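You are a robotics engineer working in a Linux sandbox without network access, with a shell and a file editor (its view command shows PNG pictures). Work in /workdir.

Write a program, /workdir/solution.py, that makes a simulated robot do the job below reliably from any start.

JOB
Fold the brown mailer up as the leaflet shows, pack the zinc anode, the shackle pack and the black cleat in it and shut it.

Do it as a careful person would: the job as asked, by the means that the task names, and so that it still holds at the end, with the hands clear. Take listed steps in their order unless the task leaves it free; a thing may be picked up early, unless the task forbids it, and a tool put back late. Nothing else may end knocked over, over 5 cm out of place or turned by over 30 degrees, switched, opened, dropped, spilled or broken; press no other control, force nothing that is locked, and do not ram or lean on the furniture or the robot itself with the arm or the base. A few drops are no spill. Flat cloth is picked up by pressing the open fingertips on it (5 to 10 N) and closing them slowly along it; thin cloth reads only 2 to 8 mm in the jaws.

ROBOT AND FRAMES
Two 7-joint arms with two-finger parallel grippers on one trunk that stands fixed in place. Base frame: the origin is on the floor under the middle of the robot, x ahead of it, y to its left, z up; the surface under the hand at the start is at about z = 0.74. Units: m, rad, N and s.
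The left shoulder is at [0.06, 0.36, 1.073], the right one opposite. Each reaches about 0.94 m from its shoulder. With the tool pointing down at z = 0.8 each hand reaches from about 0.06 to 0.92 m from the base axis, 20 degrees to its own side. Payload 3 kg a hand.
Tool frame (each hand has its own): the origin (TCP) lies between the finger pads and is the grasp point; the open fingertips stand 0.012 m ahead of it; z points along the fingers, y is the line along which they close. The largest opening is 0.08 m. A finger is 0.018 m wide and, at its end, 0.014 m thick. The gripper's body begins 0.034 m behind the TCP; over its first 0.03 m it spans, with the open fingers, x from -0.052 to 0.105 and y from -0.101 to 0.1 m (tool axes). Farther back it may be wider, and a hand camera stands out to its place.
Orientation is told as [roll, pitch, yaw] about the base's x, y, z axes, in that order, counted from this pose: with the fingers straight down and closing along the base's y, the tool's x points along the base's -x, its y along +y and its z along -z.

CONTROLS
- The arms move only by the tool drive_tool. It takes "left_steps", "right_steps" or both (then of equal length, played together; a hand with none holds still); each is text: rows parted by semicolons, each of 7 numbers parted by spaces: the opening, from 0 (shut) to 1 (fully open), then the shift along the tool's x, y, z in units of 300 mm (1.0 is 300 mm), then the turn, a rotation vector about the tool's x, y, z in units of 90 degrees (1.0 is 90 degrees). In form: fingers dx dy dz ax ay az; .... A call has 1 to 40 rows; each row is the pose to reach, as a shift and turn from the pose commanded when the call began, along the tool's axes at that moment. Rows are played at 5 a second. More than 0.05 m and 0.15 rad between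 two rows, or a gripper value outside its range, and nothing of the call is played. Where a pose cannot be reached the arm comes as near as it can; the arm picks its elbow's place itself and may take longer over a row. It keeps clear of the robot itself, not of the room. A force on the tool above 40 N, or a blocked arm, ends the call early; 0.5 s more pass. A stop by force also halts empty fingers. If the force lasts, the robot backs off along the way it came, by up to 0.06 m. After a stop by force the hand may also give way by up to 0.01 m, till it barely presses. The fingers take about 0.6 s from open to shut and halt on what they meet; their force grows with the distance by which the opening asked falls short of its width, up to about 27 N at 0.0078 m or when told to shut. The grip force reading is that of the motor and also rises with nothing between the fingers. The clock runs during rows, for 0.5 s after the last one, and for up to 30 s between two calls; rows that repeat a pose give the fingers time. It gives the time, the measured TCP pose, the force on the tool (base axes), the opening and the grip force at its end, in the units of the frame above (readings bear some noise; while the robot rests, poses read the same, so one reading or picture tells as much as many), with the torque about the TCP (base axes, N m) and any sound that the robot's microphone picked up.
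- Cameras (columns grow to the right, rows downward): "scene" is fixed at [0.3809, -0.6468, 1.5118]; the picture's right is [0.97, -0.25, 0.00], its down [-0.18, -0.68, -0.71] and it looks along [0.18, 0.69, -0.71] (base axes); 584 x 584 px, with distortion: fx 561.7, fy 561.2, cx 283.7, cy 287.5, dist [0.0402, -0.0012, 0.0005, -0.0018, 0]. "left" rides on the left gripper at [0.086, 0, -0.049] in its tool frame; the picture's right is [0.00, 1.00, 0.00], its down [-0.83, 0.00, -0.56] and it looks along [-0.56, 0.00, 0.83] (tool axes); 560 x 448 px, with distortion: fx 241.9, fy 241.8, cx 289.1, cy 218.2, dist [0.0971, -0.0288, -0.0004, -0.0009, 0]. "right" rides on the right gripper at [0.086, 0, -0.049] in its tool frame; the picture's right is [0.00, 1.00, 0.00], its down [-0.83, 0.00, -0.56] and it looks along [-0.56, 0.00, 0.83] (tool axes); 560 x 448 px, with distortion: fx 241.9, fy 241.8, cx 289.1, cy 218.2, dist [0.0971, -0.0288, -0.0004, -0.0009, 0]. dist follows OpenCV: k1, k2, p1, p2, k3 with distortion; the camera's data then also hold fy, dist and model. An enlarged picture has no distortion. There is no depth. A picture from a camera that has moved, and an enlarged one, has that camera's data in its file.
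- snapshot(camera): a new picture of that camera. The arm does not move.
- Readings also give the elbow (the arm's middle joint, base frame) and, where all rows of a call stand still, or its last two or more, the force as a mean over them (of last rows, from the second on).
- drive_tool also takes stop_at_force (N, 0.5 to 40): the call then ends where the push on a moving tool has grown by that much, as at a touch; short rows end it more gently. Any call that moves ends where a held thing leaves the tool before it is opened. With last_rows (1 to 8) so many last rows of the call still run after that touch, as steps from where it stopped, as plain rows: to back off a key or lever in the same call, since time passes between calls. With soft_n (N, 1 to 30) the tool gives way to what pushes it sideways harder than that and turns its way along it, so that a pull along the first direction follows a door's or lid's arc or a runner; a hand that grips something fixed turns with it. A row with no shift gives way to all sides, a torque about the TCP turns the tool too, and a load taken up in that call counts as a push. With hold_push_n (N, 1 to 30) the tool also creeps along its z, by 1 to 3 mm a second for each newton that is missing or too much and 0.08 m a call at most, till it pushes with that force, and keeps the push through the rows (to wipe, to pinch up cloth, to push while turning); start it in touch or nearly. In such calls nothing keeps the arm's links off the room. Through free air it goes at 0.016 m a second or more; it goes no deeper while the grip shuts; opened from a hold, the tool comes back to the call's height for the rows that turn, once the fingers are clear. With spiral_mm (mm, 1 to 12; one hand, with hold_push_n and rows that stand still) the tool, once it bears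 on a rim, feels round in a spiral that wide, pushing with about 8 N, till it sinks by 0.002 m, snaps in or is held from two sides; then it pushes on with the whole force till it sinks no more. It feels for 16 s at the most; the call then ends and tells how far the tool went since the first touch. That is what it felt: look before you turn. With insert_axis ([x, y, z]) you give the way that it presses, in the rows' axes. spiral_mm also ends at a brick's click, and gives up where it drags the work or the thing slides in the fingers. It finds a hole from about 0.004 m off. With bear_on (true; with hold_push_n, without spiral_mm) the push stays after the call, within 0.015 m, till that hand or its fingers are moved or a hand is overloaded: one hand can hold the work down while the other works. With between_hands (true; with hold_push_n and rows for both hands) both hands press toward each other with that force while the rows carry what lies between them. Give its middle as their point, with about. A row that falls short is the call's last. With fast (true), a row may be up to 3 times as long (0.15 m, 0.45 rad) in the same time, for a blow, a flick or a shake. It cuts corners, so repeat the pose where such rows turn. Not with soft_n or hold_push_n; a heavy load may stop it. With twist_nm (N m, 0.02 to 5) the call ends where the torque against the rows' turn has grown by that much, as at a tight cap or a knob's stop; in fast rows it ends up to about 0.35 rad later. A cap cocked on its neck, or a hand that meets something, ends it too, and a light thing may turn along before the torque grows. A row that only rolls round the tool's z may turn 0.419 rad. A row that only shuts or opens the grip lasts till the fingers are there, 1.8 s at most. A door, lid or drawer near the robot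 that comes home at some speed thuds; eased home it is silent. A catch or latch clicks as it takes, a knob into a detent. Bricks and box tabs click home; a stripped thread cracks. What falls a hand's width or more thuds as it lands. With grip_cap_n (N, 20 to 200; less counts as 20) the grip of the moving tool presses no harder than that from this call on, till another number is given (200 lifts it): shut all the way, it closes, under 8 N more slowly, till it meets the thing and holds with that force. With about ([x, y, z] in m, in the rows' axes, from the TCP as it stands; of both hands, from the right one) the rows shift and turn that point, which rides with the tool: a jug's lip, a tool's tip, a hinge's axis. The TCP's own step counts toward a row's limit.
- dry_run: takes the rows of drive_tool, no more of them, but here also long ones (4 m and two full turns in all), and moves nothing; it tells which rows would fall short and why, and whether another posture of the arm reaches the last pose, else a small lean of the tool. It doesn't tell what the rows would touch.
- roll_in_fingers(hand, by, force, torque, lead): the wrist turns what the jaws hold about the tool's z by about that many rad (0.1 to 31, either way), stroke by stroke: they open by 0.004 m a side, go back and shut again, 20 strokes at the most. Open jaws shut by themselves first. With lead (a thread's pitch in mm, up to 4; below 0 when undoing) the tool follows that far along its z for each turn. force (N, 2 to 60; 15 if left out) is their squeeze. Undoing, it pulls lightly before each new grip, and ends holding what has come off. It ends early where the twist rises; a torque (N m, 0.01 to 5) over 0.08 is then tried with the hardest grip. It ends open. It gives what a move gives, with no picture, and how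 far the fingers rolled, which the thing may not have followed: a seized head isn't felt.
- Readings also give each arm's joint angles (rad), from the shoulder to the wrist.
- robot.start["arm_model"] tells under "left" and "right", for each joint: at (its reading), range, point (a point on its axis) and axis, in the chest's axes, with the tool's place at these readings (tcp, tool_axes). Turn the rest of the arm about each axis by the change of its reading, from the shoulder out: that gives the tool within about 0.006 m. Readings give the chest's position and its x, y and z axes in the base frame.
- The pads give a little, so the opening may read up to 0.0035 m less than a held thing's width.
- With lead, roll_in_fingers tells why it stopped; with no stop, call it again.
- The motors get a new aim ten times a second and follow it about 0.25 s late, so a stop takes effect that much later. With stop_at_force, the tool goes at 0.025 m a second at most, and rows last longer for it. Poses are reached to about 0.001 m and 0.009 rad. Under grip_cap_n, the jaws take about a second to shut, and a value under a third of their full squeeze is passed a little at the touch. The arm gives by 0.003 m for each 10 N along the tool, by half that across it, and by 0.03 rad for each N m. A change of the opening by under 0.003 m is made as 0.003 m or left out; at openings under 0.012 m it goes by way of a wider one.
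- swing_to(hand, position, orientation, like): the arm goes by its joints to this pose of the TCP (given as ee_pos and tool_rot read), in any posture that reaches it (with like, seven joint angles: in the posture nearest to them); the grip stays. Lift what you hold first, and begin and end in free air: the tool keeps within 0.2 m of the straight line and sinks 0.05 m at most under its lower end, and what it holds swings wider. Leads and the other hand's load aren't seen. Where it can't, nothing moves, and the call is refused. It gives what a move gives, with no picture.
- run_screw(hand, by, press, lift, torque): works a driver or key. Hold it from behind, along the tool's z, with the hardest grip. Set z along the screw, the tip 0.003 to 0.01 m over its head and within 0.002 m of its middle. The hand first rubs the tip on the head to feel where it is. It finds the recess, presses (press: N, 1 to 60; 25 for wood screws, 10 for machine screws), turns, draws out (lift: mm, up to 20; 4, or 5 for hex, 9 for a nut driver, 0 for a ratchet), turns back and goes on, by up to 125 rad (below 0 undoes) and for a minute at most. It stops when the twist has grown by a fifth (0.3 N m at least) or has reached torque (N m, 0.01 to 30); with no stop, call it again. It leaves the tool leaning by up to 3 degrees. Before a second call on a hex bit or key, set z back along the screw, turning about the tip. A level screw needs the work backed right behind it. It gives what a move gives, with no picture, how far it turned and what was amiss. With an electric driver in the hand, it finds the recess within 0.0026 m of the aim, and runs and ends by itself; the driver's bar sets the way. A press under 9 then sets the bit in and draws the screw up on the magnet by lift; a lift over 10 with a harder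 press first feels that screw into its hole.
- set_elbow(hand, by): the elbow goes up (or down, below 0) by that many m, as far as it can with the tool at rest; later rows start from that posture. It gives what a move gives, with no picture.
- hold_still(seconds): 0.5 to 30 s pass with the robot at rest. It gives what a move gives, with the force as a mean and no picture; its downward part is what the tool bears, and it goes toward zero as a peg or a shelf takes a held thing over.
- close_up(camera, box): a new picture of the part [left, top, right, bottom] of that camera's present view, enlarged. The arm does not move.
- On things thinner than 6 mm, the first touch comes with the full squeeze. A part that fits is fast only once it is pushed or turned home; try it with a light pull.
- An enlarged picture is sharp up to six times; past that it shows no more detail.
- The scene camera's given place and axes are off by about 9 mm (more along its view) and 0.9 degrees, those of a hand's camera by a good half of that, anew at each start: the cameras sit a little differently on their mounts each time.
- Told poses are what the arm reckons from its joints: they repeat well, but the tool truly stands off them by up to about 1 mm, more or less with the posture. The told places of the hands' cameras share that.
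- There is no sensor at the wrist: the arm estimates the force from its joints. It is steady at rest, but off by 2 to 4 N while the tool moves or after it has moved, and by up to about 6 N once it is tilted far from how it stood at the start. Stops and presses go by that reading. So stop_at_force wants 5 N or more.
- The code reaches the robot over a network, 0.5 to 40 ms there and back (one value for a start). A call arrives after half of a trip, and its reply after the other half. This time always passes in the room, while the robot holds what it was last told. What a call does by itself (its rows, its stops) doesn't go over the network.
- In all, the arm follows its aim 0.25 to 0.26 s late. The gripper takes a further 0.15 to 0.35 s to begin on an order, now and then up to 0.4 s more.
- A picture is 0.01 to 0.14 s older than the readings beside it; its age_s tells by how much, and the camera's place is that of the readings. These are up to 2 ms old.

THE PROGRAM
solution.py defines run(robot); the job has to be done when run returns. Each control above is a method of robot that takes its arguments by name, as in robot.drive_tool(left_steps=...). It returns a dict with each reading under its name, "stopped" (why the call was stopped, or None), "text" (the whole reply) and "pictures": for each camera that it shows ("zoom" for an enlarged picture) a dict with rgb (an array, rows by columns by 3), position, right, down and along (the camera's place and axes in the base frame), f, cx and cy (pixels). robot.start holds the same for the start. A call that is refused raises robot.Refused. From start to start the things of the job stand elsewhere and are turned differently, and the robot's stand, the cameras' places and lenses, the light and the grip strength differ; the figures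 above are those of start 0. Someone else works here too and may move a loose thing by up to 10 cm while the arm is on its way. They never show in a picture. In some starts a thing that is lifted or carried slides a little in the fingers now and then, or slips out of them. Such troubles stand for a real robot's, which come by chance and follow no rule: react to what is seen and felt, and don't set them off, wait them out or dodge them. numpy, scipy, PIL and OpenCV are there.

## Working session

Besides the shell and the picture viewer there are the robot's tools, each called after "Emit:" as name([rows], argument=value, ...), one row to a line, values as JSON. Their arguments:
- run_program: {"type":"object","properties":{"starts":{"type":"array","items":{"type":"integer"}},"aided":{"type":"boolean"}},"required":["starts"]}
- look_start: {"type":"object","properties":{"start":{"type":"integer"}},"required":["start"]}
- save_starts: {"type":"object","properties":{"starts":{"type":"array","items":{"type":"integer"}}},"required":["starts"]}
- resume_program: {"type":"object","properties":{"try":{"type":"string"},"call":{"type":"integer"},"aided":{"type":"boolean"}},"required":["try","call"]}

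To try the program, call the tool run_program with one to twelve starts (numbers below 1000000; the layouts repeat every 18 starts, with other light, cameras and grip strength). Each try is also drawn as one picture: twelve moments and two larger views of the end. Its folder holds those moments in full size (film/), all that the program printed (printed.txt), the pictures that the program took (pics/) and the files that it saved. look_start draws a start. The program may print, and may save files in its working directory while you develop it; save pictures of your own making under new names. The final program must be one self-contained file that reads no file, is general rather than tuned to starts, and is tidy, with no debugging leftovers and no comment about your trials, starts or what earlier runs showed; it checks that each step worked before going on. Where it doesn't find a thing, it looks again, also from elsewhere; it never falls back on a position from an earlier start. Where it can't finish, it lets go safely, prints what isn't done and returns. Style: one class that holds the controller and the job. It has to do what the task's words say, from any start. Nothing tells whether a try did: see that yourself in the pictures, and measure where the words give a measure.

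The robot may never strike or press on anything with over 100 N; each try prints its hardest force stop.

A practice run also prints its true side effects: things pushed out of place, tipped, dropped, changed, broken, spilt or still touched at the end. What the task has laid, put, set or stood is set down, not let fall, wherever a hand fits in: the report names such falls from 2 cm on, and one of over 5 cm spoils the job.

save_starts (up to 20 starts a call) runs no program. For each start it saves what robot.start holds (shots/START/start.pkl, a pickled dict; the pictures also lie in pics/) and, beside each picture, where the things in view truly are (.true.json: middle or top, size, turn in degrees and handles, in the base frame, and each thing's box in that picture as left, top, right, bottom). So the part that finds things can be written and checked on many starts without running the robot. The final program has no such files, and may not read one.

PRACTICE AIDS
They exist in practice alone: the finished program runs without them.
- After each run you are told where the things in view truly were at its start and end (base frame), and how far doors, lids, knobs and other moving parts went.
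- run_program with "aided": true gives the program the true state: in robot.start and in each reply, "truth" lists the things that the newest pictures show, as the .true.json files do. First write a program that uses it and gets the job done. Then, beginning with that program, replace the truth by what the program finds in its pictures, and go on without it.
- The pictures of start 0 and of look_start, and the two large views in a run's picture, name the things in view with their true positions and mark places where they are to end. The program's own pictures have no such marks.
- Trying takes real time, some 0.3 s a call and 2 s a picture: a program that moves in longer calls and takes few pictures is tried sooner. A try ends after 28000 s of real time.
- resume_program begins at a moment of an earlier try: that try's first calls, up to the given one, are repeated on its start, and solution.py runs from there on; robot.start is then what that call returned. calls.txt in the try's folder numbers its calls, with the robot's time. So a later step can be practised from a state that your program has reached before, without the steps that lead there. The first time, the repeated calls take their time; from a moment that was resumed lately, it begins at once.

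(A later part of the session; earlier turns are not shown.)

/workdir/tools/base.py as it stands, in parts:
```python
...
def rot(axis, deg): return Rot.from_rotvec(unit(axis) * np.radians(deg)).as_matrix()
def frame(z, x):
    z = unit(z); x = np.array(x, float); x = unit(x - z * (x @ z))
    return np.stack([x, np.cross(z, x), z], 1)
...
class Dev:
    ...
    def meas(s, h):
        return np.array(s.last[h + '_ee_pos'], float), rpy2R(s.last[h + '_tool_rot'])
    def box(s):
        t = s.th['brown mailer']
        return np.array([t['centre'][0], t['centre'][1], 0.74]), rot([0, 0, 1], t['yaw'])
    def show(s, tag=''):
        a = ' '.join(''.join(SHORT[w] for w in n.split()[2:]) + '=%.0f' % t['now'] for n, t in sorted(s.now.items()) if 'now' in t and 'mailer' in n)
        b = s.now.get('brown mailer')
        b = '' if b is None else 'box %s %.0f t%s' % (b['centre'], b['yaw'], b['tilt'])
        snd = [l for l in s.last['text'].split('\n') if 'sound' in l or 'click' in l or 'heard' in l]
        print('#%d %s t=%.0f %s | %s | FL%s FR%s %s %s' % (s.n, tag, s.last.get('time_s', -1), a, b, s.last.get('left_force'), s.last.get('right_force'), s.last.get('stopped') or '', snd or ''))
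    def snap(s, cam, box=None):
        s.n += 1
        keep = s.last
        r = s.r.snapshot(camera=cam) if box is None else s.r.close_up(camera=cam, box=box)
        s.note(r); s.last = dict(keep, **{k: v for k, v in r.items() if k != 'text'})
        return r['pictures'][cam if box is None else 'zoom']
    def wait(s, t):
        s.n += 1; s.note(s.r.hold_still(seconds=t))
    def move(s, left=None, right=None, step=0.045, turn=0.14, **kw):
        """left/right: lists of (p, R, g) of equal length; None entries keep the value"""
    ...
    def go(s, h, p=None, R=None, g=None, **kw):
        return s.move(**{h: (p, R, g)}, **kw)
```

Emit:
run_program(starts=[15], aided=true)

```text
start 15: the program ran to its end; ended at 22 s after 11 calls; force stops 0; side effects: parcel lid is still touched; picture: runs/005_start15/film.png
truly, at the start (base frame, m): brown mailer middle [0.52, 0.006, 0.741], turned -91.0 degrees; zinc anode middle [0.544, 0.326, 0.748], turned 111.0 degrees; brown mailer inside top [0.524, 0.006, 0.743], turned -91.0 degrees; shackle pack middle [0.606, -0.294, 0.748], turned -60.0 degrees; black cleat middle [0.814, 0.291, 0.748], turned -176.0 degrees; brown mailer right outer wall middle [0.518, -0.119, 0.741], turned to -0.0 degrees (shut 90.0, open 0.0); brown mailer right wall top middle [0.517, -0.154, 0.741], turned to 0.0 degrees (shut 90.0, open 0.0); brown mailer right inner wall middle [0.517, -0.188, 0.741], turned to 0.0 degrees (shut 90.0, open 0.0); brown mailer right front ear middle [0.434, -0.106, 0.741], turned to -0.0 degrees (shut 90.0, open 0.0); brown mailer right back ear middle [0.602, -0.109, 0.741], turned to 0.0 degrees (shut 90.0, open 0.0); brown mailer front wall middle [0.435, 0.007, 0.741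], turned to 0.0 degrees (shut 90.0, open 0.0); brown mailer left inner wall middle [0.523, 0.2, 0.741], turned to 0.0 degrees (shut 90.0, open 0.0); brown mailer back wall middle [0.605, 0.005, 0.741], turned to -0.0 degrees (shut 90.0, open 0.0); brown mailer left wall top middle [0.522, 0.166, 0.741], turned to 0.0 degrees (shut 90.0, open 0.0); brown mailer right lid wing middle [0.688, -0.102, 0.741], turned to 0.0 degrees (shut 90.0, open 0.0); red pouring cup middle [0.705, 0.448, 0.77], turned -90.0 degrees
truly, at the end (base frame, m): brown mailer middle [0.52, 0.006, 0.742], turned -91.0 degrees; zinc anode middle [0.544, 0.326, 0.748], turned 111.0 degrees; brown mailer inside top [0.524, 0.006, 0.743], turned -91.0 degrees; shackle pack middle [0.606, -0.294, 0.748], turned -60.0 degrees; black cleat middle [0.814, 0.291, 0.748], turned -176.0 degrees; brown mailer left lid wing middle [0.692, 0.108, 0.742], turned to 0.1 degrees (shut 90.0, open 0.0); brown mailer lid middle [0.69, 0.003, 0.741], turned to 0.0 degrees (shut 90.0, open 0.0); brown mailer front wall middle [0.435, 0.007, 0.741], turned to 0.0 degrees (shut 90.0, open 0.0); brown mailer right front ear middle [0.434, -0.107, 0.742], turned to -0.0 degrees (shut 90.0, open 0.0); brown mailer tuck flap middle [0.77, 0.001, 0.742], turned to 0.1 degrees (shut 90.0, open 0.0); brown mailer left back ear middle [0.606, 0.118, 0.742], turned to 0.1 degrees (shut 90.0, open 0.0); brown mailer back wall middle [0.606, 0.004, 0.741], turned to -0.0 degrees (shut 90.0, open 0.0); brown mailer right outer wall middle [0.518, -0.119, 0.742], turned to 0.0 degrees (shut 90.0, open 0.0); brown mailer right lid wing middle [0.688, -0.102, 0.741], turned to 0.0 degrees (shut 90.0, open 0.0); brown mailer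 left front ear middle [0.438, 0.121, 0.742], turned to 0.0 degrees (shut 90.0, open 0.0); brown mailer right wall top middle [0.518, -0.154, 0.742], turned to -0.0 degrees (shut 90.0, open 0.0)
truly, parts that move: brown mailer right outer wall turns from 90 (shut) to 0 (open) degrees: -0 at the start, -0 to -0 on the way, 0 at the end; brown mailer right wall top turns from 90 (shut) to 0 (open) degrees: 0 at the start, 0 to 0 on the way, -0 at the end; brown mailer right inner wall turns from 90 (shut) to 0 (open) degrees: 0 at the start, 0 to 0 on the way, 0 at the end; brown mailer right front ear turns from 90 (shut) to 0 (open) degrees: -0 at the start, -0 to -0 on the way, -0 at the end; brown mailer right back ear turns from 90 (shut) to 0 (open) degrees: 0 at the start, 0 to 0 on the way, 0 at the end; brown mailer front wall turns from 90 (shut) to 0 (open) degrees: 0 at the start, 0 to 0 on the way, 0 at the end; brown mailer left inner wall turns from 90 (shut) to 0 (open) degrees: 0 at the start, 0 to 0 on the way, 0 at the end; brown mailer back wall turns from 90 (shut) to 0 (open) degrees: -0 at the start, -0 to -0 on the way, -0 at the end
f: [4.189, -1.571]
right joints allow a turn about the tool's z of: [1.396, -4.014]
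chest position: [-0.0001, 0.0, 1.073]
chest axes: [[1.0, 0.0, 0.0001], [0.0, 1.0, -0.0001], [-0.0001, 0.0001, 1.0]]
#2  t=4 Bw=-0 LBe=0 Liw=0 Llidwg=0 Low=-0 Lwt=0 RBe=0 Riw=0 Rlidwg=0 Row=-0 Rwt=0 | box [0.52, 0.006, 0.741] -91 t0 | FL[-0.6, 0.5, -0.9] FR[-1.5, 2.3, 3.7]  
#7  t=14 Bw=-0 Fw=0 LBe=0 LFe=-0 Llidwg=0 lid=-0 RFe=-0 Rlidwg=0 Row=-0 Rwt=0 tuck=-0 | box [0.52, 0.006, 0.741] -91 t0 | FL[-0.2, 0.3, 0.1] FR[-0.1, 1.1, 0.4]  
#8  t=16 Bw=-0 Fw=0 LBe=0 LFe=-0 Llidwg=0 lid=-0 RFe=-0 Rlidwg=0 Row=-0 Rwt=0 tuck=-0 | box [0.52, 0.006, 0.741] -91 t0 | FL[0.2, -0.1, -0.1] FR[-1.4, 0.8, 1.4] stopped in row 10 (right hand): the force on the tool changed by as much as was asked; the commanded pose now lies on the row's line, as far along as the tool got 
time_s: 16.4
left_ee_pos: [0.691, 0.0624, 0.79]
left_tool_rot: [0.002, 0.004, -0.002]
left_force: [0.2, -0.1, -0.1]
left_moment: [-0.07, 0.03, 0.3]
left_finger_gap: 0.0
left_gripper_force: 15.5
left_joint angles: [0.426, 0.834, 0.017, 1.562, -0.019, 0.749, 0.45]
left_elbow: [0.3231, 0.2389, 1.224]
right_ee_pos: [0.3792, -0.0415, 0.7527]
right_tool_rot: [-0.002, 0.004, -0.004]
right_force: [-1.4, 0.8, 1.4]
right_moment: [-0.05, 0.0, 0.03]
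right_finger_gap: 0.0
right_gripper_force: 17.9
right_joint angles: [0.634, 0.454, 0.106, 2.501, -0.236, 0.197, 0.963]
right_elbow: [0.2259, -0.2272, 1.3209]
right joints allow a turn about the tool's z of: [2.094, -5.236]
chest position: [-0.0001, 0.0, 1.073]
chest axes: [[1.0, 0.0, 0.0001], [0.0, 1.0, 0.0], [-0.0001, 0.0, 1.0]]
stopped in row 10 (right hand): the force on the tool changed by as much as was asked; the commanded pose now lies on the row's line, as far along as the tool got
#9  t=18 Bw=-0 Fw=0 LBe=0 LFe=-0 Llidwg=0 lid=-0 RFe=-0 Rlidwg=0 Row=-0 Rwt=0 tuck=-0 | box [0.52, 0.006, 0.741] -91 t0 | FL[0.2, -0.2, -0.2] FR[-1.1, 1.4, -0.1]  
[ 0.3792 -0.0414  0.7527]
#10  t=20 Bw=-0 Fw=0 LBe=0 LFe=0 Llidwg=0 lid=0 RFe=-0 Rlidwg=0 Row=0 Rwt=-0 tuck=0 | box [0.52, 0.006, 0.742] -91 t0 | FL[-0.3, 0.5, 1.8] FR[-0.8, 1.6, -0.7] stopped in row 9 (left hand): the force on the tool changed by as much as was asked; the commanded pose now lies on the row's line, as far along as the tool got 
[0.6909 0.0629 0.7553]
#11  t=22 Bw=-0 Fw=0 LBe=0 LFe=0 Llidwg=0 lid=0 RFe=-0 Rlidwg=0 Row=0 Rwt=-0 tuck=0 | box [0.52, 0.006, 0.742] -91 t0 | FL[0.0, 0.4, 1.3] FR[-0.8, 1.7, -0.6]  
[0.691  0.0628 0.7553]
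```

```bash
cd /workdir; head -c 1800 runs/005_start15/printed.txt; ls runs/005_start15/pics; cat > tools/tile.py <<'E'
import sys, glob
from PIL import Image, ImageDraw
# tile.py out cols width files...
out, cols, w = sys.argv[1], int(sys.argv[2]), int(sys.argv[3])
fs = sys.argv[4:]
ims = [Image.open(f).convert('RGB') for f in fs]
h = max(int(im.height * w / im.width) for im in ims)
M = Image.new('RGB', (cols * w, h * ((len(ims) + cols - 1) // cols)))
for i, (f, im) in enumerate(zip(fs, ims)):
    im = im.resize((w, int(im.height * w / im.width)), Image.LANCZOS)
    ImageDraw.Draw(im).text((4, 4), f.split('/')[-1], fill=(255, 255, 0))
    M.paste(im, ((i % cols) * w, (i // cols) * h))
M.save(out)
E
python3 tools/tile.py view/a.png 3 560 runs/005_start15/pics/00[1-9]*.png
```

```text
#1  t=4 Bw=-0 LBe=0 Liw=0 Llidwg=0 Low=-0 Lwt=0 RBe=0 Riw=0 Rlidwg=0 Row=-0 Rwt=0 | box [0.52, 0.006, 0.741] -91 t0 | FL[-0.6, 0.5, -0.9] FR[-1.5, 2.3, 3.7]  
time_s: 4.0
left_ee_pos: [0.6001, 0.1198, 0.98]
left_tool_rot: [0.002, 0.002, 0.002]
left_force: [-0.6, 0.5, -0.9]
left_moment: [-0.07, -0.18, -0.03]
left_finger_gap: 0.0
left_gripper_force: 15.2
left_joint angles: [0.26, 0.23, 0.166, 2.016, -0.049, 0.901, 0.454]
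left_elbow: [0.2029, 0.308, 1.362]
right_ee_pos: [0.5997, -0.2203, 0.9795]
right_tool_rot: [3.142, 1.145, 1.569]
right_force: [-1.5, 2.3, 3.7]
right_moment: [-0.3, 0.33, -0.7]
right_finger_gap: 0.0801
right_gripper_force: 0.0
right_joint angles: [-0.19, 0.661, 0.033, 2.021, 1.618, 2.004, 0.506]
right_elbow: [0.3149, -0.4071, 1.272]
left joints allow a turn about the tool's z of: [4.189, -1.571]
right joints allow a turn about the tool's z of: [1.396, -4.014]
chest position: [-0.0001, 0.0, 1.073]
chest axes: [[1.0, 0.0, 0.0001], [0.0, 1.0, -0.0001], [-0.0001, 0.0001, 1.0]]
#2  t=4 Bw=-0 LBe=0 Liw=0 Llidwg=0 Low=-0 Lwt=0 RBe=0 Riw=0 Rlidwg=0 Row=-0 Rwt=0 | box [0.52, 0.006, 0.741] -91 t0 | FL[-0.6, 0.5, -0.9] FR[-1.5, 2.3, 3.7]  
#7  t=14 Bw=-0 Fw=0 LBe=0 LFe=-0 Llidwg=0 lid=-0 RFe=-0 Rlidwg=0 Row=-0 Rwt=0 tuck=-0 | box [0.52, 0.006, 0.741] -91 t0 | FL[-0.2, 0.3, 0.1] FR[-0.1, 1.1, 0.4]  
#8  t=16 Bw=-0 Fw=0 LBe=0 LFe=-0 Llidwg=0 lid=-0 RFe=-0 Rlidwg=0 Row=-0 Rwt=0 tuck=-0 | box [0.52, 0.006, 0.741] -91 t0 | FL[0.2, -0.1, -0.1] FR[-1.4, 0.8, 1.4] stopped in row 10 (right hand): the force on the tool changed by as much as was asked; the commanded pose now lies on the row's line, as far along as the tool got 
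time_s: 16.4
left_ee_pos: [0.691, 0.0624, 0.79]
left_tool_rot: [0.002, 0.004, -0.002]
left_force: [0.2, -0.1, -0.1]
left_moment: [-0.07, 0.03, 0.3]
left000_left.json
000_left.png
000_right.json
000_right.png
000_scene.json
000_scene.png
002_right.json
002_right.png
005_right.json
005_right.png
009_scene.json
009_scene.png
```

View /workdir/view/a.png

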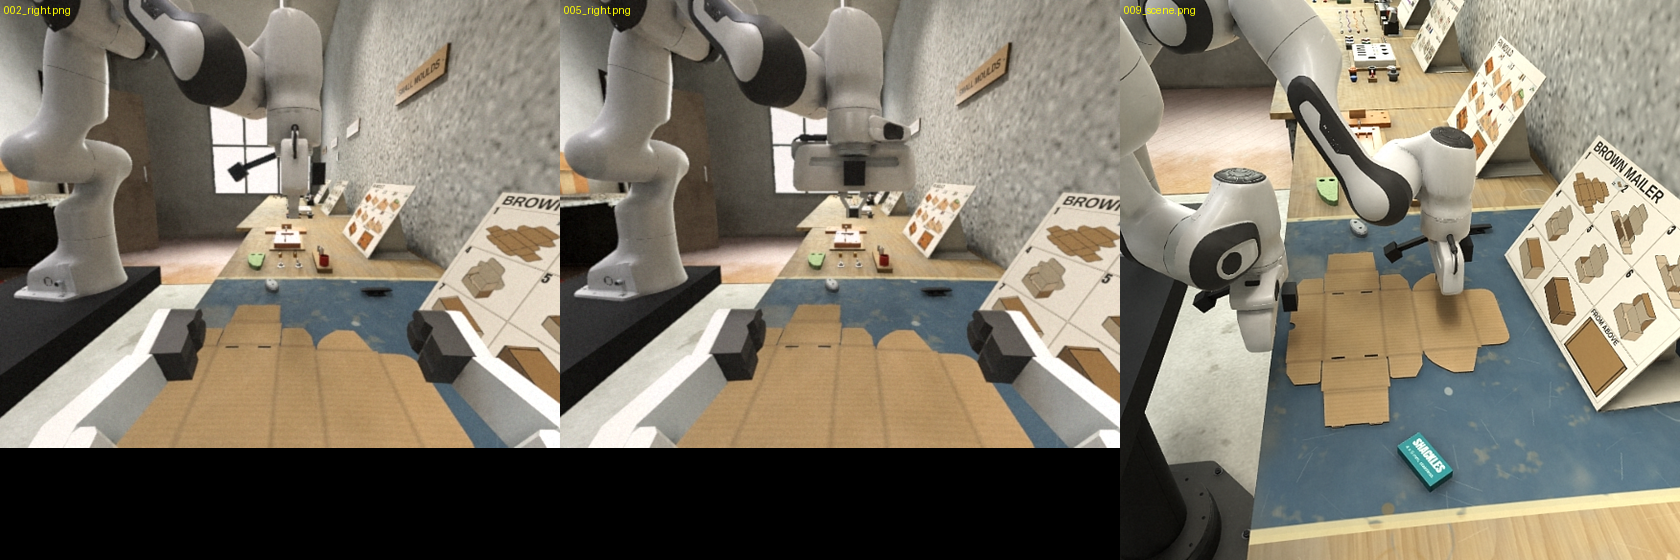

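```bash
cd /workdir; cat tools/base.py > solution.py; cat >> solution.py <<'E'
def run(robot):
    d = Dev(robot)
    c, M = d.box()
    W = lambda u, v, w: c + M @ np.array([u, v, w])
    RD = frame([0, 0, -1], -M[:, 1])
    d.move(left=(W(-0.06, 0.085, 0.05), RD, 0), right=(W(0.05, -0.135, 0.05), RD, 0))
    d.snap('scene'); d.show()
    d.move(left=(W(-0.06, 0.085, 0.0125), RD, 0), right=(W(0.05, -0.135, 0.0132), RD, 0), step=0.01); d.show('down')
    print(d.meas('left')[0], d.meas('right')[0])
    L = 0.0625
    def arc(a, over):
        a = np.radians(a)
        return W(0.05, -0.054 - (L - over) * np.cos(a) - 0.0088, 0.0132 + (L - over) * np.sin(a))
    d.go('right', arc(0, 0.001), step=0.003); d.show('push'); print(d.meas('right')[0] - d.cmd['right'][0])
    for a in (5, 10, 20, 30):
        d.go('right', arc(a, 0.001 + a * 0.00003), step=0.003); d.show('a%d' % a)
    d.snap('scene')
    d.go('right', arc(30, -0.02)); d.show('released')
    d.wait(2); d.show()
E
```

```text
(no output)
```

Emit:
run_program(starts=[15], aided=true)

```text
start 15: the program ran to its end; ended at 13 s after 11 calls; force stops 0; side effects: parcel back is still touched; picture: runs/006_start15/film.png
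truly, at the start (base frame, m): brown mailer middle [0.52, 0.006, 0.741], turned -91.0 degrees; zinc anode middle [0.544, 0.326, 0.748], turned 111.0 degrees; brown mailer inside top [0.524, 0.006, 0.743], turned -91.0 degrees; shackle pack middle [0.606, -0.294, 0.748], turned -60.0 degrees; black cleat middle [0.814, 0.291, 0.748], turned -176.0 degrees; brown mailer right outer wall middle [0.518, -0.119, 0.741], turned to -0.0 degrees (shut 90.0, open 0.0); brown mailer right wall top middle [0.517, -0.154, 0.741], turned to 0.0 degrees (shut 90.0, open 0.0); brown mailer right inner wall middle [0.517, -0.188, 0.741], turned to 0.0 degrees (shut 90.0, open 0.0); brown mailer right front ear middle [0.434, -0.106, 0.741], turned to -0.0 degrees (shut 90.0, open 0.0); brown mailer right back ear middle [0.602, -0.109, 0.741], turned to 0.0 degrees (shut 90.0, open 0.0); brown mailer front wall middle [0.435, 0.007, 0.741], turned to 0.0 degrees (shut 90.0, open 0.0); brown mailer left inner wall middle [0.523, 0.2, 0.741], turned to 0.0 degrees (shut 90.0, open 0.0); brown mailer back wall middle [0.605, 0.005, 0.741], turned to -0.0 degrees (shut 90.0, open 0.0); brown mailer left wall top middle [0.522, 0.166, 0.741], turned to 0.0 degrees (shut 90.0, open 0.0); brown mailer right lid wing middle [0.688, -0.102, 0.741], turned to 0.0 degrees (shut 90.0, open 0.0); red pouring cup middle [0.705, 0.448, 0.77], turned -90.0 degrees
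truly, at the end (base frame, m): brown mailer middle [0.521, 0.005, 0.742], turned -91.0 degrees; zinc anode middle [0.544, 0.326, 0.748], turned 111.0 degrees; brown mailer inside top [0.525, 0.005, 0.743], turned -91.0 degrees; shackle pack middle [0.606, -0.294, 0.748], turned -60.0 degrees; black cleat middle [0.814, 0.291, 0.748], turned -176.0 degrees; brown mailer left back ear middle [0.607, 0.118, 0.742], turned to 0.2 degrees (shut 90.0, open 0.0); brown mailer back wall middle [0.607, 0.004, 0.741], turned to 0.0 degrees (shut 90.0, open 0.0); brown mailer front wall middle [0.436, 0.007, 0.742], turned to -0.0 degrees (shut 90.0, open 0.0); brown mailer left lid wing middle [0.692, 0.108, 0.742], turned to 0.1 degrees (shut 90.0, open 0.0); brown mailer right front ear middle [0.435, -0.107, 0.742], turned to -0.0 degrees (shut 90.0, open 0.0); brown mailer lid middle [0.69, 0.003, 0.742], turned to 0.0 degrees (shut 90.0, open 0.0); brown mailer left outer wall middle [0.523, 0.13, 0.742], turned to 0.0 degrees (shut 90.0, open 0.0); brown mailer left wall top middle [0.524, 0.165, 0.742], turned to -0.0 degrees (shut 90.0, open 0.0); brown mailer left inner wall middle [0.524, 0.2, 0.742], turned to -0.0 degrees (shut 90.0, open 0.0); brown mailer right outer wall middle [0.519, -0.12, 0.742], turned to 0.0 degrees (shut 90.0, open 0.0); brown mailer right back ear middle [0.603, -0.11, 0.742], turned to 0.0 degrees (shut 90.0, open 0.0)
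truly, parts that move: brown mailer right outer wall turns from 90 (shut) to 0 (open) degrees: -0 at the start, -0 to -0 on the way, 0 at the end; brown mailer right wall top turns from 90 (shut) to 0 (open) degrees: 0 at the start, 0 to 0 on the way, -0 at the end; brown mailer right inner wall turns from 90 (shut) to 0 (open) degrees: 0 at the start, 0 to 0 on the way, 0 at the end; brown mailer right front ear turns from 90 (shut) to 0 (open) degrees: -0 at the start, -0 to -0 on the way, -0 at the end; brown mailer right back ear turns from 90 (shut) to 0 (open) degrees: 0 at the start, 0 to 0 on the way, 0 at the end; brown mailer front wall turns from 90 (shut) to 0 (open) degrees: 0 at the start, 0 to 0 on the way, -0 at the end; brown mailer left inner wall turns from 90 (shut) to 0 (open) degrees: 0 at the start, 0 to 0 on the way, -0 at the end; brown mailer back wall turns from 90 (shut) to 0 (open) degrees: -0 at the start, -0 to 0.1 on the way, 0 at the end
#2  t=2 Bw=-0 Fw=0 LBe=0 LFe=-0 Liw=0 Llidwg=0 Low=-0 Lwt=0 lid=-0 RFe=-0 Row=-0 | box [0.52, 0.006, 0.741] -91 t0 | FL[0.4, 0.0, -0.2] FR[-1.2, 0.2, -2.0]  
#3 down t=4 Bw=0 Fw=-0 LBe=0 LFe=-0 Liw=-0 Llidwg=0 Low=0 Lwt=-0 lid=0 RFe=-0 Row=0 | box [0.521, 0.005, 0.742] -91 t0 | FL[-2.1, 0.7, 6.3] FR[-0.3, -0.1, 0.6]  
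[0.6064 0.064  0.755 ] [ 0.3839 -0.0413  0.7534]
#4 push t=5 Bw=-0 Fw=-0 LBe=0 Liw=-0 Llidwg=0 Low=0 Lwt=-0 lid=0 RFe=-0 Row=0 Rwt=-0 | box [0.521, 0.005, 0.742] -91 t0 | FL[-1.9, 0.9, 6.3] FR[-2.4, 0.6, -1.5]  
[-0.0005  0.0001  0.0003]
#5 a5 t=6 Bw=0 Fw=-0 LBe=0 Liw=-0 Llidwg=0 Low=0 Lwt=-0 lid=0 RFe=-0 Row=0 Rwt=-0 | box [0.521, 0.005, 0.742] -91 t0 | FL[-2.1, 0.8, 6.7] FR[-1.2, 0.8, -2.3]  
#6 a10 t=7 Bw=0 Fw=-0 LBe=0 Liw=-0 Llidwg=0 Low=0 Lwt=-0 lid=0 RFe=-0 Row=0 Rwt=-0 | box [0.521, 0.005, 0.742] -91 t0 | FL[-1.8, 0.8, 6.5] FR[-1.6, 0.5, -2.1]  
#7 a20 t=8 Bw=0 Fw=-0 LBe=0 Liw=-0 Llidwg=0 Low=0 Lwt=-0 lid=0 RFe=-0 Row=0 Rwt=-0 | box [0.521, 0.005, 0.742] -91 t0 | FL[-2.1, 0.9, 6.7] FR[-1.1, 1.2, -2.3]  
#8 a30 t=10 Bw=0 Fw=-0 LBe=0 Liw=-0 Llidwg=0 Low=0 Lwt=-0 lid=0 RFe=-0 Row=0 Rwt=-0 | box [0.521, 0.005, 0.742] -91 t0 | FL[-2.0, 0.6, 6.5] FR[-1.4, 0.5, -1.9]  
#10 released t=10 Bw=0 Fw=-0 LBe=0 Liw=-0 Llidwg=0 Low=0 Lwt=-0 lid=0 RBe=0 RFe=-0 Row=0 | box [0.521, 0.005, 0.742] -91 t0 | FL[-1.6, 0.4, 6.2] FR[0.3, 0.6, -2.1]  
#11  t=13 Bw=0 Fw=-0 LBe=0 Liw=-0 Llidwg=0 Low=0 Lwt=-0 lid=0 RBe=0 RFe=-0 Row=0 | box [0.521, 0.005, 0.742] -91 t0 | FL[-2.1, 0.7, 6.8] FR[0.0, 0.4, -1.9]
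```

```bash
cd /workdir; cat tools/base.py > solution.py; cat >> solution.py <<'E'
def run(robot):
    d = Dev(robot)
    c, M = d.box()
    W = lambda u, v, w: c + M @ np.array([u, v, w])
    B = lambda h: (M.T @ (d.meas(h)[0] - c)) * 1000
    RD = frame([0, 0, -1], -M[:, 1])
    d.move(left=(W(-0.06, 0.085, 0.05), RD, 0), right=(W(0.05, -0.135, 0.05), RD, 0))
    d.snap('scene'); d.show()
    d.move(left=(W(-0.06, 0.085, 0.0105), RD, 0), right=(W(0.05, -0.135, 0.0127), RD, 0), step=0.01); d.show('down')
    print(B('left'), B('right'))
    d.snap('right'); d.snap('left'); d.snap('scene')
    L = 0.0625
    def arc(a, over):
        a = np.radians(a)
        return W(0.05, -0.054 - (L - over) * np.cos(a) - 0.0088, 0.0127 + (L - over) * np.sin(a))
    for o in (0, 0.001, 0.002, 0.003, 0.004):
        d.go('right', arc(0, o), step=0.003); d.show('push'); print(B('right'))
    for a in (2, 5, 10, 20, 30):
        d.go('right', arc(a, 0.004 + a * 0.00003), step=0.003); d.show('a%d' % a); print(B('right'))
    d.snap('scene')
    d.go('right', arc(30, -0.02)); d.show('released')
    d.wait(2); d.show()
E
```

```text
(no output)
```

Emit:
run_program(starts=[15], aided=true)

```text
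start 15: the program ran to its end; ended at 17 s after 19 calls; force stops 1, the hardest at 40 N; side effects: parcel back is still touched; picture: runs/007_start15/film.png
truly, at the start (base frame, m): brown mailer middle [0.52, 0.006, 0.741], turned -91.0 degrees; zinc anode middle [0.544, 0.326, 0.748], turned 111.0 degrees; brown mailer inside top [0.524, 0.006, 0.743], turned -91.0 degrees; shackle pack middle [0.606, -0.294, 0.748], turned -60.0 degrees; black cleat middle [0.814, 0.291, 0.748], turned -176.0 degrees; brown mailer right outer wall middle [0.518, -0.119, 0.741], turned to -0.0 degrees (shut 90.0, open 0.0); brown mailer right wall top middle [0.517, -0.154, 0.741], turned to 0.0 degrees (shut 90.0, open 0.0); brown mailer right inner wall middle [0.517, -0.188, 0.741], turned to 0.0 degrees (shut 90.0, open 0.0); brown mailer right front ear middle [0.434, -0.106, 0.741], turned to -0.0 degrees (shut 90.0, open 0.0); brown mailer right back ear middle [0.602, -0.109, 0.741], turned to 0.0 degrees (shut 90.0, open 0.0); brown mailer front wall middle [0.435, 0.007, 0.741], turned to 0.0 degrees (shut 90.0, open 0.0); brown mailer left inner wall middle [0.523, 0.2, 0.741], turned to 0.0 degrees (shut 90.0, open 0.0); brown mailer back wall middle [0.605, 0.005, 0.741], turned to -0.0 degrees (shut 90.0, open 0.0); brown mailer left wall top middle [0.522, 0.166, 0.741], turned to 0.0 degrees (shut 90.0, open 0.0); brown mailer right lid wing middle [0.688, -0.102, 0.741], turned to 0.0 degrees (shut 90.0, open 0.0); red pouring cup middle [0.705, 0.448, 0.77], turned -90.0 degrees
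truly, at the end (base frame, m): brown mailer middle [0.524, 0.006, 0.742], turned -91.0 degrees; zinc anode middle [0.544, 0.326, 0.748], turned 111.0 degrees; brown mailer inside top [0.528, 0.006, 0.743], turned -91.0 degrees; shackle pack middle [0.606, -0.294, 0.748], turned -60.0 degrees; black cleat middle [0.814, 0.291, 0.748], turned -176.0 degrees; brown mailer left back ear middle [0.61, 0.119, 0.742], turned to 0.2 degrees (shut 90.0, open 0.0); brown mailer back wall middle [0.61, 0.005, 0.741], turned to 0.0 degrees (shut 90.0, open 0.0); brown mailer front wall middle [0.439, 0.007, 0.742], turned to -0.0 degrees (shut 90.0, open 0.0); brown mailer right front ear middle [0.439, -0.107, 0.742], turned to 0.0 degrees (shut 90.0, open 0.0); brown mailer left lid wing middle [0.695, 0.11, 0.742], turned to 0.1 degrees (shut 90.0, open 0.0); brown mailer left outer wall middle [0.526, 0.131, 0.742], turned to 0.1 degrees (shut 90.0, open 0.0); brown mailer lid middle [0.694, 0.005, 0.742], turned to 0.1 degrees (shut 90.0, open 0.0); brown mailer left wall top middle [0.526, 0.166, 0.742], turned to -0.0 degrees (shut 90.0, open 0.0); brown mailer left inner wall middle [0.526, 0.2, 0.742], turned to -0.0 degrees (shut 90.0, open 0.0); brown mailer right outer wall middle [0.523, -0.119, 0.742], turned to 0.0 degrees (shut 90.0, open 0.0); brown mailer right back ear middle [0.607, -0.108, 0.742], turned to 0.1 degrees (shut 90.0, open 0.0)
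truly, parts that move: brown mailer right outer wall turns from 90 (shut) to 0 (open) degrees: -0 at the start, -0 to -0 on the way, 0 at the end; brown mailer right wall top turns from 90 (shut) to 0 (open) degrees: 0 at the start, 0 to 0 on the way, -0 at the end; brown mailer right inner wall turns from 90 (shut) to 0 (open) degrees: 0 at the start, 0 to 0 on the way, 0 at the end; brown mailer right front ear turns from 90 (shut) to 0 (open) degrees: -0 at the start, -0 to -0 on the way, 0 at the end; brown mailer right back ear turns from 90 (shut) to 0 (open) degrees: 0 at the start, 0 to 0.1 on the way, 0.1 at the end; brown mailer front wall turns from 90 (shut) to 0 (open) degrees: 0 at the start, 0 to 0 on the way, -0 at the end; brown mailer left inner wall turns from 90 (shut) to 0 (open) degrees: 0 at the start, 0 to 0 on the way, -0 at the end; brown mailer back wall turns from 90 (shut) to 0 (open) degrees: -0 at the start, -0 to -0 on the way, 0 at the end
.2, 0.6, -0.2] stopped in row 4 (left hand): the force on the tool passed its limit at 40 N (the readings are from after the stop); the commanded pose is now the measured one 
[-60.1815  84.3625  15.4   ] [  50.168 -135.245   16.6  ]
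#7 push t=6 Bw=0 Fw=-0 LBe=0 Liw=-0 Llidwg=0 Low=0 Lwt=-0 lid=0 RFe=-0 Row=0 Rwt=-0 | box [0.52, 0.006, 0.742] -91 t0 | FL[-0.4, 0.3, -0.2] FR[-1.2, 1.7, -0.8]  
[  50.7056 -125.9342   12.9   ]
#8 push t=6 Bw=0 Fw=-0 LBe=0 Liw=-0 Llidwg=0 Low=0 Lwt=-0 lid=0 RFe=0 Row=0 Rwt=-0 | box [0.521, 0.006, 0.742] -91 t0 | FL[-0.4, 0.3, -0.1] FR[-1.9, 2.2, -0.5]  
[  49.883  -124.6484   12.6   ]
#9 push t=7 Bw=0 Fw=-0 LBe=0 Liw=-0 Llidwg=0 Low=0 Lwt=-0 lid=0 RFe=0 Row=0 Rwt=-0 | box [0.522, 0.006, 0.742] -91 t0 | FL[-0.3, 0.4, -0.1] FR[-1.7, 1.3, -0.6]  
[  49.9673 -123.7468   12.6   ]
#10 push t=8 Bw=0 Fw=-0 LBe=0 Liw=-0 Llidwg=0 Low=0 Lwt=-0 lid=0 RFe=0 Row=0 Rwt=-0 | box [0.523, 0.006, 0.742] -91 t0 | FL[-0.3, 0.5, -0.2] FR[-2.3, 0.6, -1.3]  
[  50.0463 -122.5452   12.5   ]
#11 push t=8 Bw=0 Fw=-0 LBe=0 Liw=-0 Llidwg=0 Low=0 Lwt=-0 lid=0 RFe=0 Row=0 Rwt=-0 | box [0.524, 0.006, 0.742] -91 t0 | FL[-0.7, 0.5, 0.1] FR[-1.4, 0.6, 0.1]  
[  50.0289 -121.5454   12.7   ]
#12 a2 t=9 Bw=0 Fw=-0 LBe=0 Liw=-0 Llidwg=0 Low=0 Lwt=-0 lid=0 RFe=0 Row=0 Rwt=-0 | box [0.524, 0.006, 0.742] -91 t0 | FL[-0.3, 0.4, -0.2] FR[-1.8, 0.8, -1.3]  
[  50.4288 -121.5384   14.7   ]
#13 a5 t=10 Bw=0 Fw=-0 LBe=0 Liw=-0 Llidwg=0 Low=0 Lwt=-0 lid=0 RFe=0 Row=0 Rwt=-0 | box [0.524, 0.006, 0.742] -91 t0 | FL[-0.3, 0.3, -0.2] FR[-0.8, 1.9, -1.9]  
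[  50.4131 -120.6385   17.3   ]
#14 a10 t=11 Bw=0 Fw=-0 LBe=0 Liw=-0 Llidwg=0 Low=0 Lwt=-0 lid=0 RFe=0 Row=0 Rwt=-0 | box [0.524, 0.006, 0.742] -91 t0 | FL[-0.3, 0.5, 0.0] FR[-0.9, 1.4, -1.5]  
[  50.6026 -120.0351   22.5   ]
#15 a20 t=12 Bw=0 Fw=-0 LBe=0 Liw=-0 Llidwg=0 Low=0 Lwt=-0 lid=0 RFe=0 Row=0 Rwt=-0 | box [0.524, 0.006, 0.742] -91 t0 | FL[-0.4, 0.4, -0.3] FR[-2.8, 0.3, -1.5]  
[  50.5537 -117.2356   32.4   ]
#16 a30 t=14 Bw=0 Fw=-0 LBe=0 Liw=-0 Llidwg=0 Low=0 Lwt=-0 lid=0 RFe=0 Row=0 Rwt=-0 | box [0.524, 0.006, 0.742] -91 t0 | FL[-0.6, 0.5, 0.0] FR[-0.3, 1.7, -3.4]  
[  49.9718 -112.545    41.    ]
#18 released t=14 Bw=0 Fw=-0 LBe=0 Liw=-0 Llidwg=0 Low=0 Lwt=-0 lid=0 RBe=0 RFe=0 Row=0 | box [0.524, 0.006, 0.742] -91 t0 | FL[-0.6, 0.2, -0.2] FR[-2.3, 1.4, -1.2]  
#19  t=17 Bw=0 Fw=-0 LBe=0 Liw=-0 Llidwg=0 Low=0 Lwt=-0 lid=0 RBe=0 RFe=0 Row=0 | box [0.524, 0.006, 0.742] -91 t0 | FL[-0.9, 0.2, -0.1] FR[-2.2, 1.4, -1.0]
```

```bash
cd /workdir; cat tools/base.py > solution.py; cat >> solution.py <<'E'
def run(robot):
    d = Dev(robot)
    c, M = d.box()
    W = lambda u, v, w: c + M @ np.array([u, v, w])
    B = lambda h: (M.T @ (d.meas(h)[0] - c)) * 1000
    RD = frame([0, 0, -1], -M[:, 1])
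    d.move(left=(W(-0.03, 0.085, 0.025), RD, 0), right=(W(0.03, -0.135, 0.025), RD, 0))
    d.snap('scene'); d.show()
    d.move(left=(W(-0.03, 0.085, 0.016), RD, 0), right=(W(0.03, -0.135, 0.0127), RD, 0), step=0.004); d.show('down')
    d.move(left=[(None,)]*5, hold_push_n=15, bear_on=True); d.show('bear'); print(d.last['text'][-300:])
    print(B('left'), B('right'))
    L = 0.0625
    def arc(a, over):
        a = np.radians(a)
        return W(0.03, -0.054 - (L - over) * np.cos(a) - 0.0088, 0.0127 + (L - over) * np.sin(a))
    for o in (0, 0.001, 0.002):
        d.go('right', arc(0, o), step=0.003); d.show('push'); print(B('right'))
    for a in (2, 5, 10, 20, 30):
        d.go('right', arc(a, 0.002 + a * 0.00003), step=0.002); d.show('a%d' % a); print(B('right'))
    d.snap('scene')
    d.go('right', arc(30, -0.02)); d.show('released')
    d.wait(2); d.show()
E
```

```text
(no output)
```

Emit:
run_program(starts=[15], aided=true)

```text
start 15: the program ran to its end; ended at 17 s after 15 calls; force stops 0; side effects: parcel back is still touched; picture: runs/008_start15/film.png
truly, at the start (base frame, m): brown mailer middle [0.52, 0.006, 0.741], turned -91.0 degrees; zinc anode middle [0.544, 0.326, 0.748], turned 111.0 degrees; brown mailer inside top [0.524, 0.006, 0.743], turned -91.0 degrees; shackle pack middle [0.606, -0.294, 0.748], turned -60.0 degrees; black cleat middle [0.814, 0.291, 0.748], turned -176.0 degrees; brown mailer right outer wall middle [0.518, -0.119, 0.741], turned to -0.0 degrees (shut 90.0, open 0.0); brown mailer right wall top middle [0.517, -0.154, 0.741], turned to 0.0 degrees (shut 90.0, open 0.0); brown mailer right inner wall middle [0.517, -0.188, 0.741], turned to 0.0 degrees (shut 90.0, open 0.0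); brown mailer right front ear middle [0.434, -0.106, 0.741], turned to -0.0 degrees (shut 90.0, open 0.0); brown mailer right back ear middle [0.602, -0.109, 0.741], turned to 0.0 degrees (shut 90.0, open 0.0); brown mailer front wall middle [0.435, 0.007, 0.741], turned to 0.0 degrees (shut 90.0, open 0.0); brown mailer left inner wall middle [0.523, 0.2, 0.741], turned to 0.0 degrees (shut 90.0, open 0.0); brown mailer back wall middle [0.605, 0.005, 0.741], turned to -0.0 degrees (shut 90.0, open 0.0); brown mailer left wall top middle [0.522, 0.166, 0.741], turned to 0.0 degrees (shut 90.0, open 0.0); brown mailer right lid wing middle [0.688, -0.102, 0.741], turned to 0.0 degrees (shut 90.0, open 0.0); red pouring cup middle [0.705, 0.448, 0.77], turned -90.0 degrees
truly, at the end (base frame, m): brown mailer middle [0.523, 0.005, 0.742], turned -91.0 degrees; zinc anode middle [0.544, 0.326, 0.748], turned 111.0 degrees; brown mailer inside top [0.527, 0.005, 0.743], turned -91.0 degrees; shackle pack middle [0.606, -0.294, 0.748], turned -60.0 degrees; black cleat middle [0.814, 0.291, 0.748], turned -176.0 degrees; brown mailer back wall middle [0.609, 0.004, 0.741], turned to 0.0 degrees (shut 90.0, open 0.0); brown mailer front wall middle [0.438, 0.005, 0.742], turned to 0.9 degrees (shut 90.0, open 0.0); brown mailer left back ear middle [0.608, 0.118, 0.742], turned to 0.1 degrees (shut 90.0, open 0.0); brown mailer lid middle [0.692, 0.003, 0.742], turned to 0.0 degrees (shut 90.0, open 0.0); brown mailer right front ear middle [0.438, -0.108, 0.742], turned to -0.0 degrees (shut 90.0, open 0.0); brown mailer left lid wing middle [0.693, 0.108, 0.742], turned to 0.1 degrees (shut 90.0, open 0.0); brown mailer left outer wall middle [0.524, 0.13, 0.742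], turned to 0.4 degrees (shut 90.0, open 0.0); brown mailer right back ear middle [0.606, -0.11, 0.742], turned to 0.1 degrees (shut 90.0, open 0.0); brown mailer left wall top middle [0.524, 0.164, 0.742], turned to -0.0 degrees (shut 90.0, open 0.0); brown mailer left front ear middle [0.44, 0.119, 0.742], turned to 0.0 degrees (shut 90.0, open 0.0); brown mailer right lid wing middle [0.692, -0.102, 0.742], turned to 0.0 degrees (shut 90.0, open 0.0)
truly, parts that move: brown mailer right outer wall turns from 90 (shut) to 0 (open) degrees: -0 at the start, -0 to 0.4 on the way, 0.4 at the end; brown mailer right wall top turns from 90 (shut) to 0 (open) degrees: 0 at the start, 0 to 0 on the way, 0 at the end; brown mailer right inner wall turns from 90 (shut) to 0 (open) degrees: 0 at the start, 0 to 0 on the way, 0 at the end; brown mailer right front ear turns from 90 (shut) to 0 (open) degrees: -0 at the start, -0 to -0 on the way, -0 at the end; brown mailer right back ear turns from 90 (shut) to 0 (open) degrees: 0 at the start, 0 to 0.1 on the way, 0.1 at the end; brown mailer front wall turns from 90 (shut) to 0 (open) degrees: 0 at the start, 0 to 2.4 on the way, 0.9 at the end; brown mailer left inner wall turns from 90 (shut) to 0 (open) degrees: 0 at the start, 0 to 0 on the way, 0 at the end; brown mailer back wall turns from 90 (shut) to 0 (open) degrees: -0 at the start, -0 to 6 on the way, 0 at the end
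0 RBe=0 RFe=-0 Rlidwg=0 | box [0.52, 0.006, 0.741] -91 t0 | FL[-0.5, -0.3, 0.5] FR[-0.1, 0.5, 0.2]  
#4 bear t=6 Bw=-0 Fw=-0 LBe=0 LFe=-0 Llidwg=0 Low=0 Lwt=-0 lid=0 RBe=0 RFe=-0 Rlidwg=0 | box [0.521, 0.006, 0.742] -91 t0 | FL[-4.4, 3.1, 14.4] FR[-0.3, 0.4, 0.2]  
force: 18.2
right_joint angles: [0.668, 0.476, 0.099, 2.447, -0.208, 0.227, 0.981]
right_elbow: [0.226, -0.2182, 1.3162]
left joints allow a turn about the tool's z of: [4.712, -1.222]
chest position: [-0.0004, 0.0, 1.073]
chest axes: [[1.0, 0.0, 0.0004], [0.0, 1.0, -0.0001], [-0.0004, 0.0001, 1.0]]
[-29.5931  85.2965  15.    ] [  30.0676 -135.3959   13.    ]
#5 push t=7 Bw=-0 Fw=-0 LBe=0 LFe=-0 Llidwg=0 Low=0 Lwt=-0 lid=0 RBe=0 RFe=-0 Row=0 | box [0.521, 0.006, 0.742] -91 t0 | FL[-4.0, 2.6, 14.1] FR[-2.1, 0.8, -1.1]  
[  29.893  -125.3974   13.2   ]
#6 push t=8 Bw=-0 Fw=-0 LBe=0 LFe=0 Llidwg=0 Low=0 Lwt=-0 lid=0 RBe=0 RFe=-0 Row=0 | box [0.521, 0.005, 0.742] -91 t0 | FL[-4.0, 2.8, 14.2] FR[-3.4, 0.9, -0.7]  
[  29.8878 -125.0974   13.2   ]
#7 push t=8 Bw=0 Fw=-0 LBe=0 LFe=0 Llidwg=0 Low=0 Lwt=-0 lid=0 RBe=0 RFe=-0 Row=0 | box [0.521, 0.005, 0.742] -91 t0 | FL[-2.9, 2.2, 13.5] FR[-4.0, 0.1, 0.1]  
[  30.0808 -124.694    13.    ]
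#8 a2 t=9 Bw=1 Fw=-0 LBe=0 LFe=0 Llidwg=0 Low=0 Lwt=-0 lid=0 RBe=0 RFe=-0 Row=0 | box [0.521, 0.005, 0.742] -91 t1 | FL[-4.1, 1.2, 15.3] FR[-3.9, 0.3, -1.6]  
[  30.1755 -124.3923   14.5   ]
#9 a5 t=10 Bw=2 Fw=-0 LBe=0 LFe=0 Llidwg=0 Low=0 Lwt=-0 lid=0 RBe=0 RFe=-0 Row=0 | box [0.522, 0.005, 0.743] -91 t2 | FL[-3.6, 0.9, 15.3] FR[-4.2, -0.2, -2.7]  
[  29.7704 -124.0993   17.7   ]
#10 a10 t=11 Bw=3 Fw=1 LBe=0 LFe=0 Llidwg=0 Low=0 Lwt=-0 lid=0 RBe=0 RFe=-0 Row=0 | box [0.522, 0.005, 0.744] -91 t3 | FL[-3.4, 0.8, 15.4] FR[-3.8, 1.7, -1.6]  
[  30.0633 -123.6942   23.1   ]
#11 a20 t=13 Bw=6 Fw=2 LBe=0 LFe=0 Llidwg=0 Low=1 Lwt=-0 lid=0 RBe=0 RFe=-0 Row=0 | box [0.523, 0.005, 0.747] -91 t6 | FL[-0.5, 0.2, 13.8] FR[-7.0, -1.6, -2.2]  
[  30.7248 -121.4823   33.    ]
#12 a30 t=14 Bw=6 Fw=2 LBe=0 LFe=0 Llidwg=0 Low=1 Lwt=-0 lid=0 RBe=0 RFe=-0 Row=0 | box [0.523, 0.005, 0.747] -91 t6 | FL[-0.1, 0.0, 13.9] FR[-8.5, -0.7, -1.9]  
[  30.6179 -121.0841   34.1   ]
#14 released t=15 Bw=0 Fw=1 LBe=0 LFe=0 Llidwg=0 Low=0 Lwt=-0 lid=0 RBe=0 RFe=-0 Rlidwg=0 | box [0.523, 0.005, 0.742] -91 t0 | FL[0.1, 1.6, 14.0] FR[0.1, 1.2, -1.4]  
#15  t=17 Bw=0 Fw=1 LBe=0 LFe=0 Llidwg=0 Low=0 Lwt=-0 lid=0 RBe=0 RFe=-0 Rlidwg=0 | box [0.523, 0.005, 0.742] -91 t0 | FL[0.1, 1.5, 14.3] FR[0.4, 1.7, -1.6]
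```

```bash
cd /workdir; python3 - <<'E'
s=open('tools/base.py').read()
s=s.replace("""        snd = [l for l in s.last['text'].split('\\n') if 'sound' in l or 'click' in l or 'heard' in l]
""","""        snd = [l for l in s.last['text'].split('\\n') if not l.startswith(('time_s', 'left_', 'right_', 'chest', 'left joints', 'right joints', 'taken')) and l != s.last.get('stopped') and 'times; it has' not in l]
""")
s+='''    def dry(s, **paths):
        args = {}
        for h, w in paths.items():
            p0, Ra = s.cmd[h]
            args[h + '_steps'] = ';'.join(' '.join('%.5f' % v for v in [s.grip[h], *(Ra.T @ (np.array(p) - p0) / 0.3), *(Rot.from_matrix(Ra.T @ R).as_rotvec() / (np.pi / 2))]) for p, R in w)
        s.n += 1
        return s.r.dry_run(**args)
'''
open('tools/base.py','w').write(s)
E
cat tools/base.py > solution.py; cat >> solution.py <<'E'
def run(robot):
    d = Dev(robot)
    A = frame([0, 0, -1], [0, 1, 0]); Bm = frame([0, 0, -1], [0, -1, 0])
    d.move(left=([0.55, 0.2, 0.9], A, 0), right=([0.55, -0.2, 0.9], Bm, 0)); d.show()
    r = d.dry(left=[([0.55, y, 0.9], A) for y in (0.15, 0.1, 0.08, 0.06, 0.04)], right=[([0.55, -y, 0.9], Bm) for y in (0.15, 0.1, 0.08, 0.06, 0.04)])
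    print({k: v for k, v in r.items() if k != 'truth'})
    for y in (0.12, 0.10, 0.08, 0.07, 0.06, 0.05, 0.04):
        d.move(left=([0.55, y, 0.9], A, 0), right=([0.55, -y, 0.9], Bm, 0), step=0.01); print(y, d.meas('left')[0], d.meas('right')[0]); d.show()
    d.snap('scene')
    for t in (10, 20, 30):
        d.move(left=([0.55, 0.15, 0.9], rot([1, 0, 0], -t) @ A, 0), right=([0.55, -0.15, 0.9], rot([1, 0, 0], t) @ Bm, 0))
        d.move(left=([0.55, 0.012, 0.9],), right=([0.55, -0.012, 0.9],), step=0.01); print(t, d.meas('left')[0], d.meas('right')[0]); d.show()
        d.snap('scene')
E
```

```text
(no output)
```

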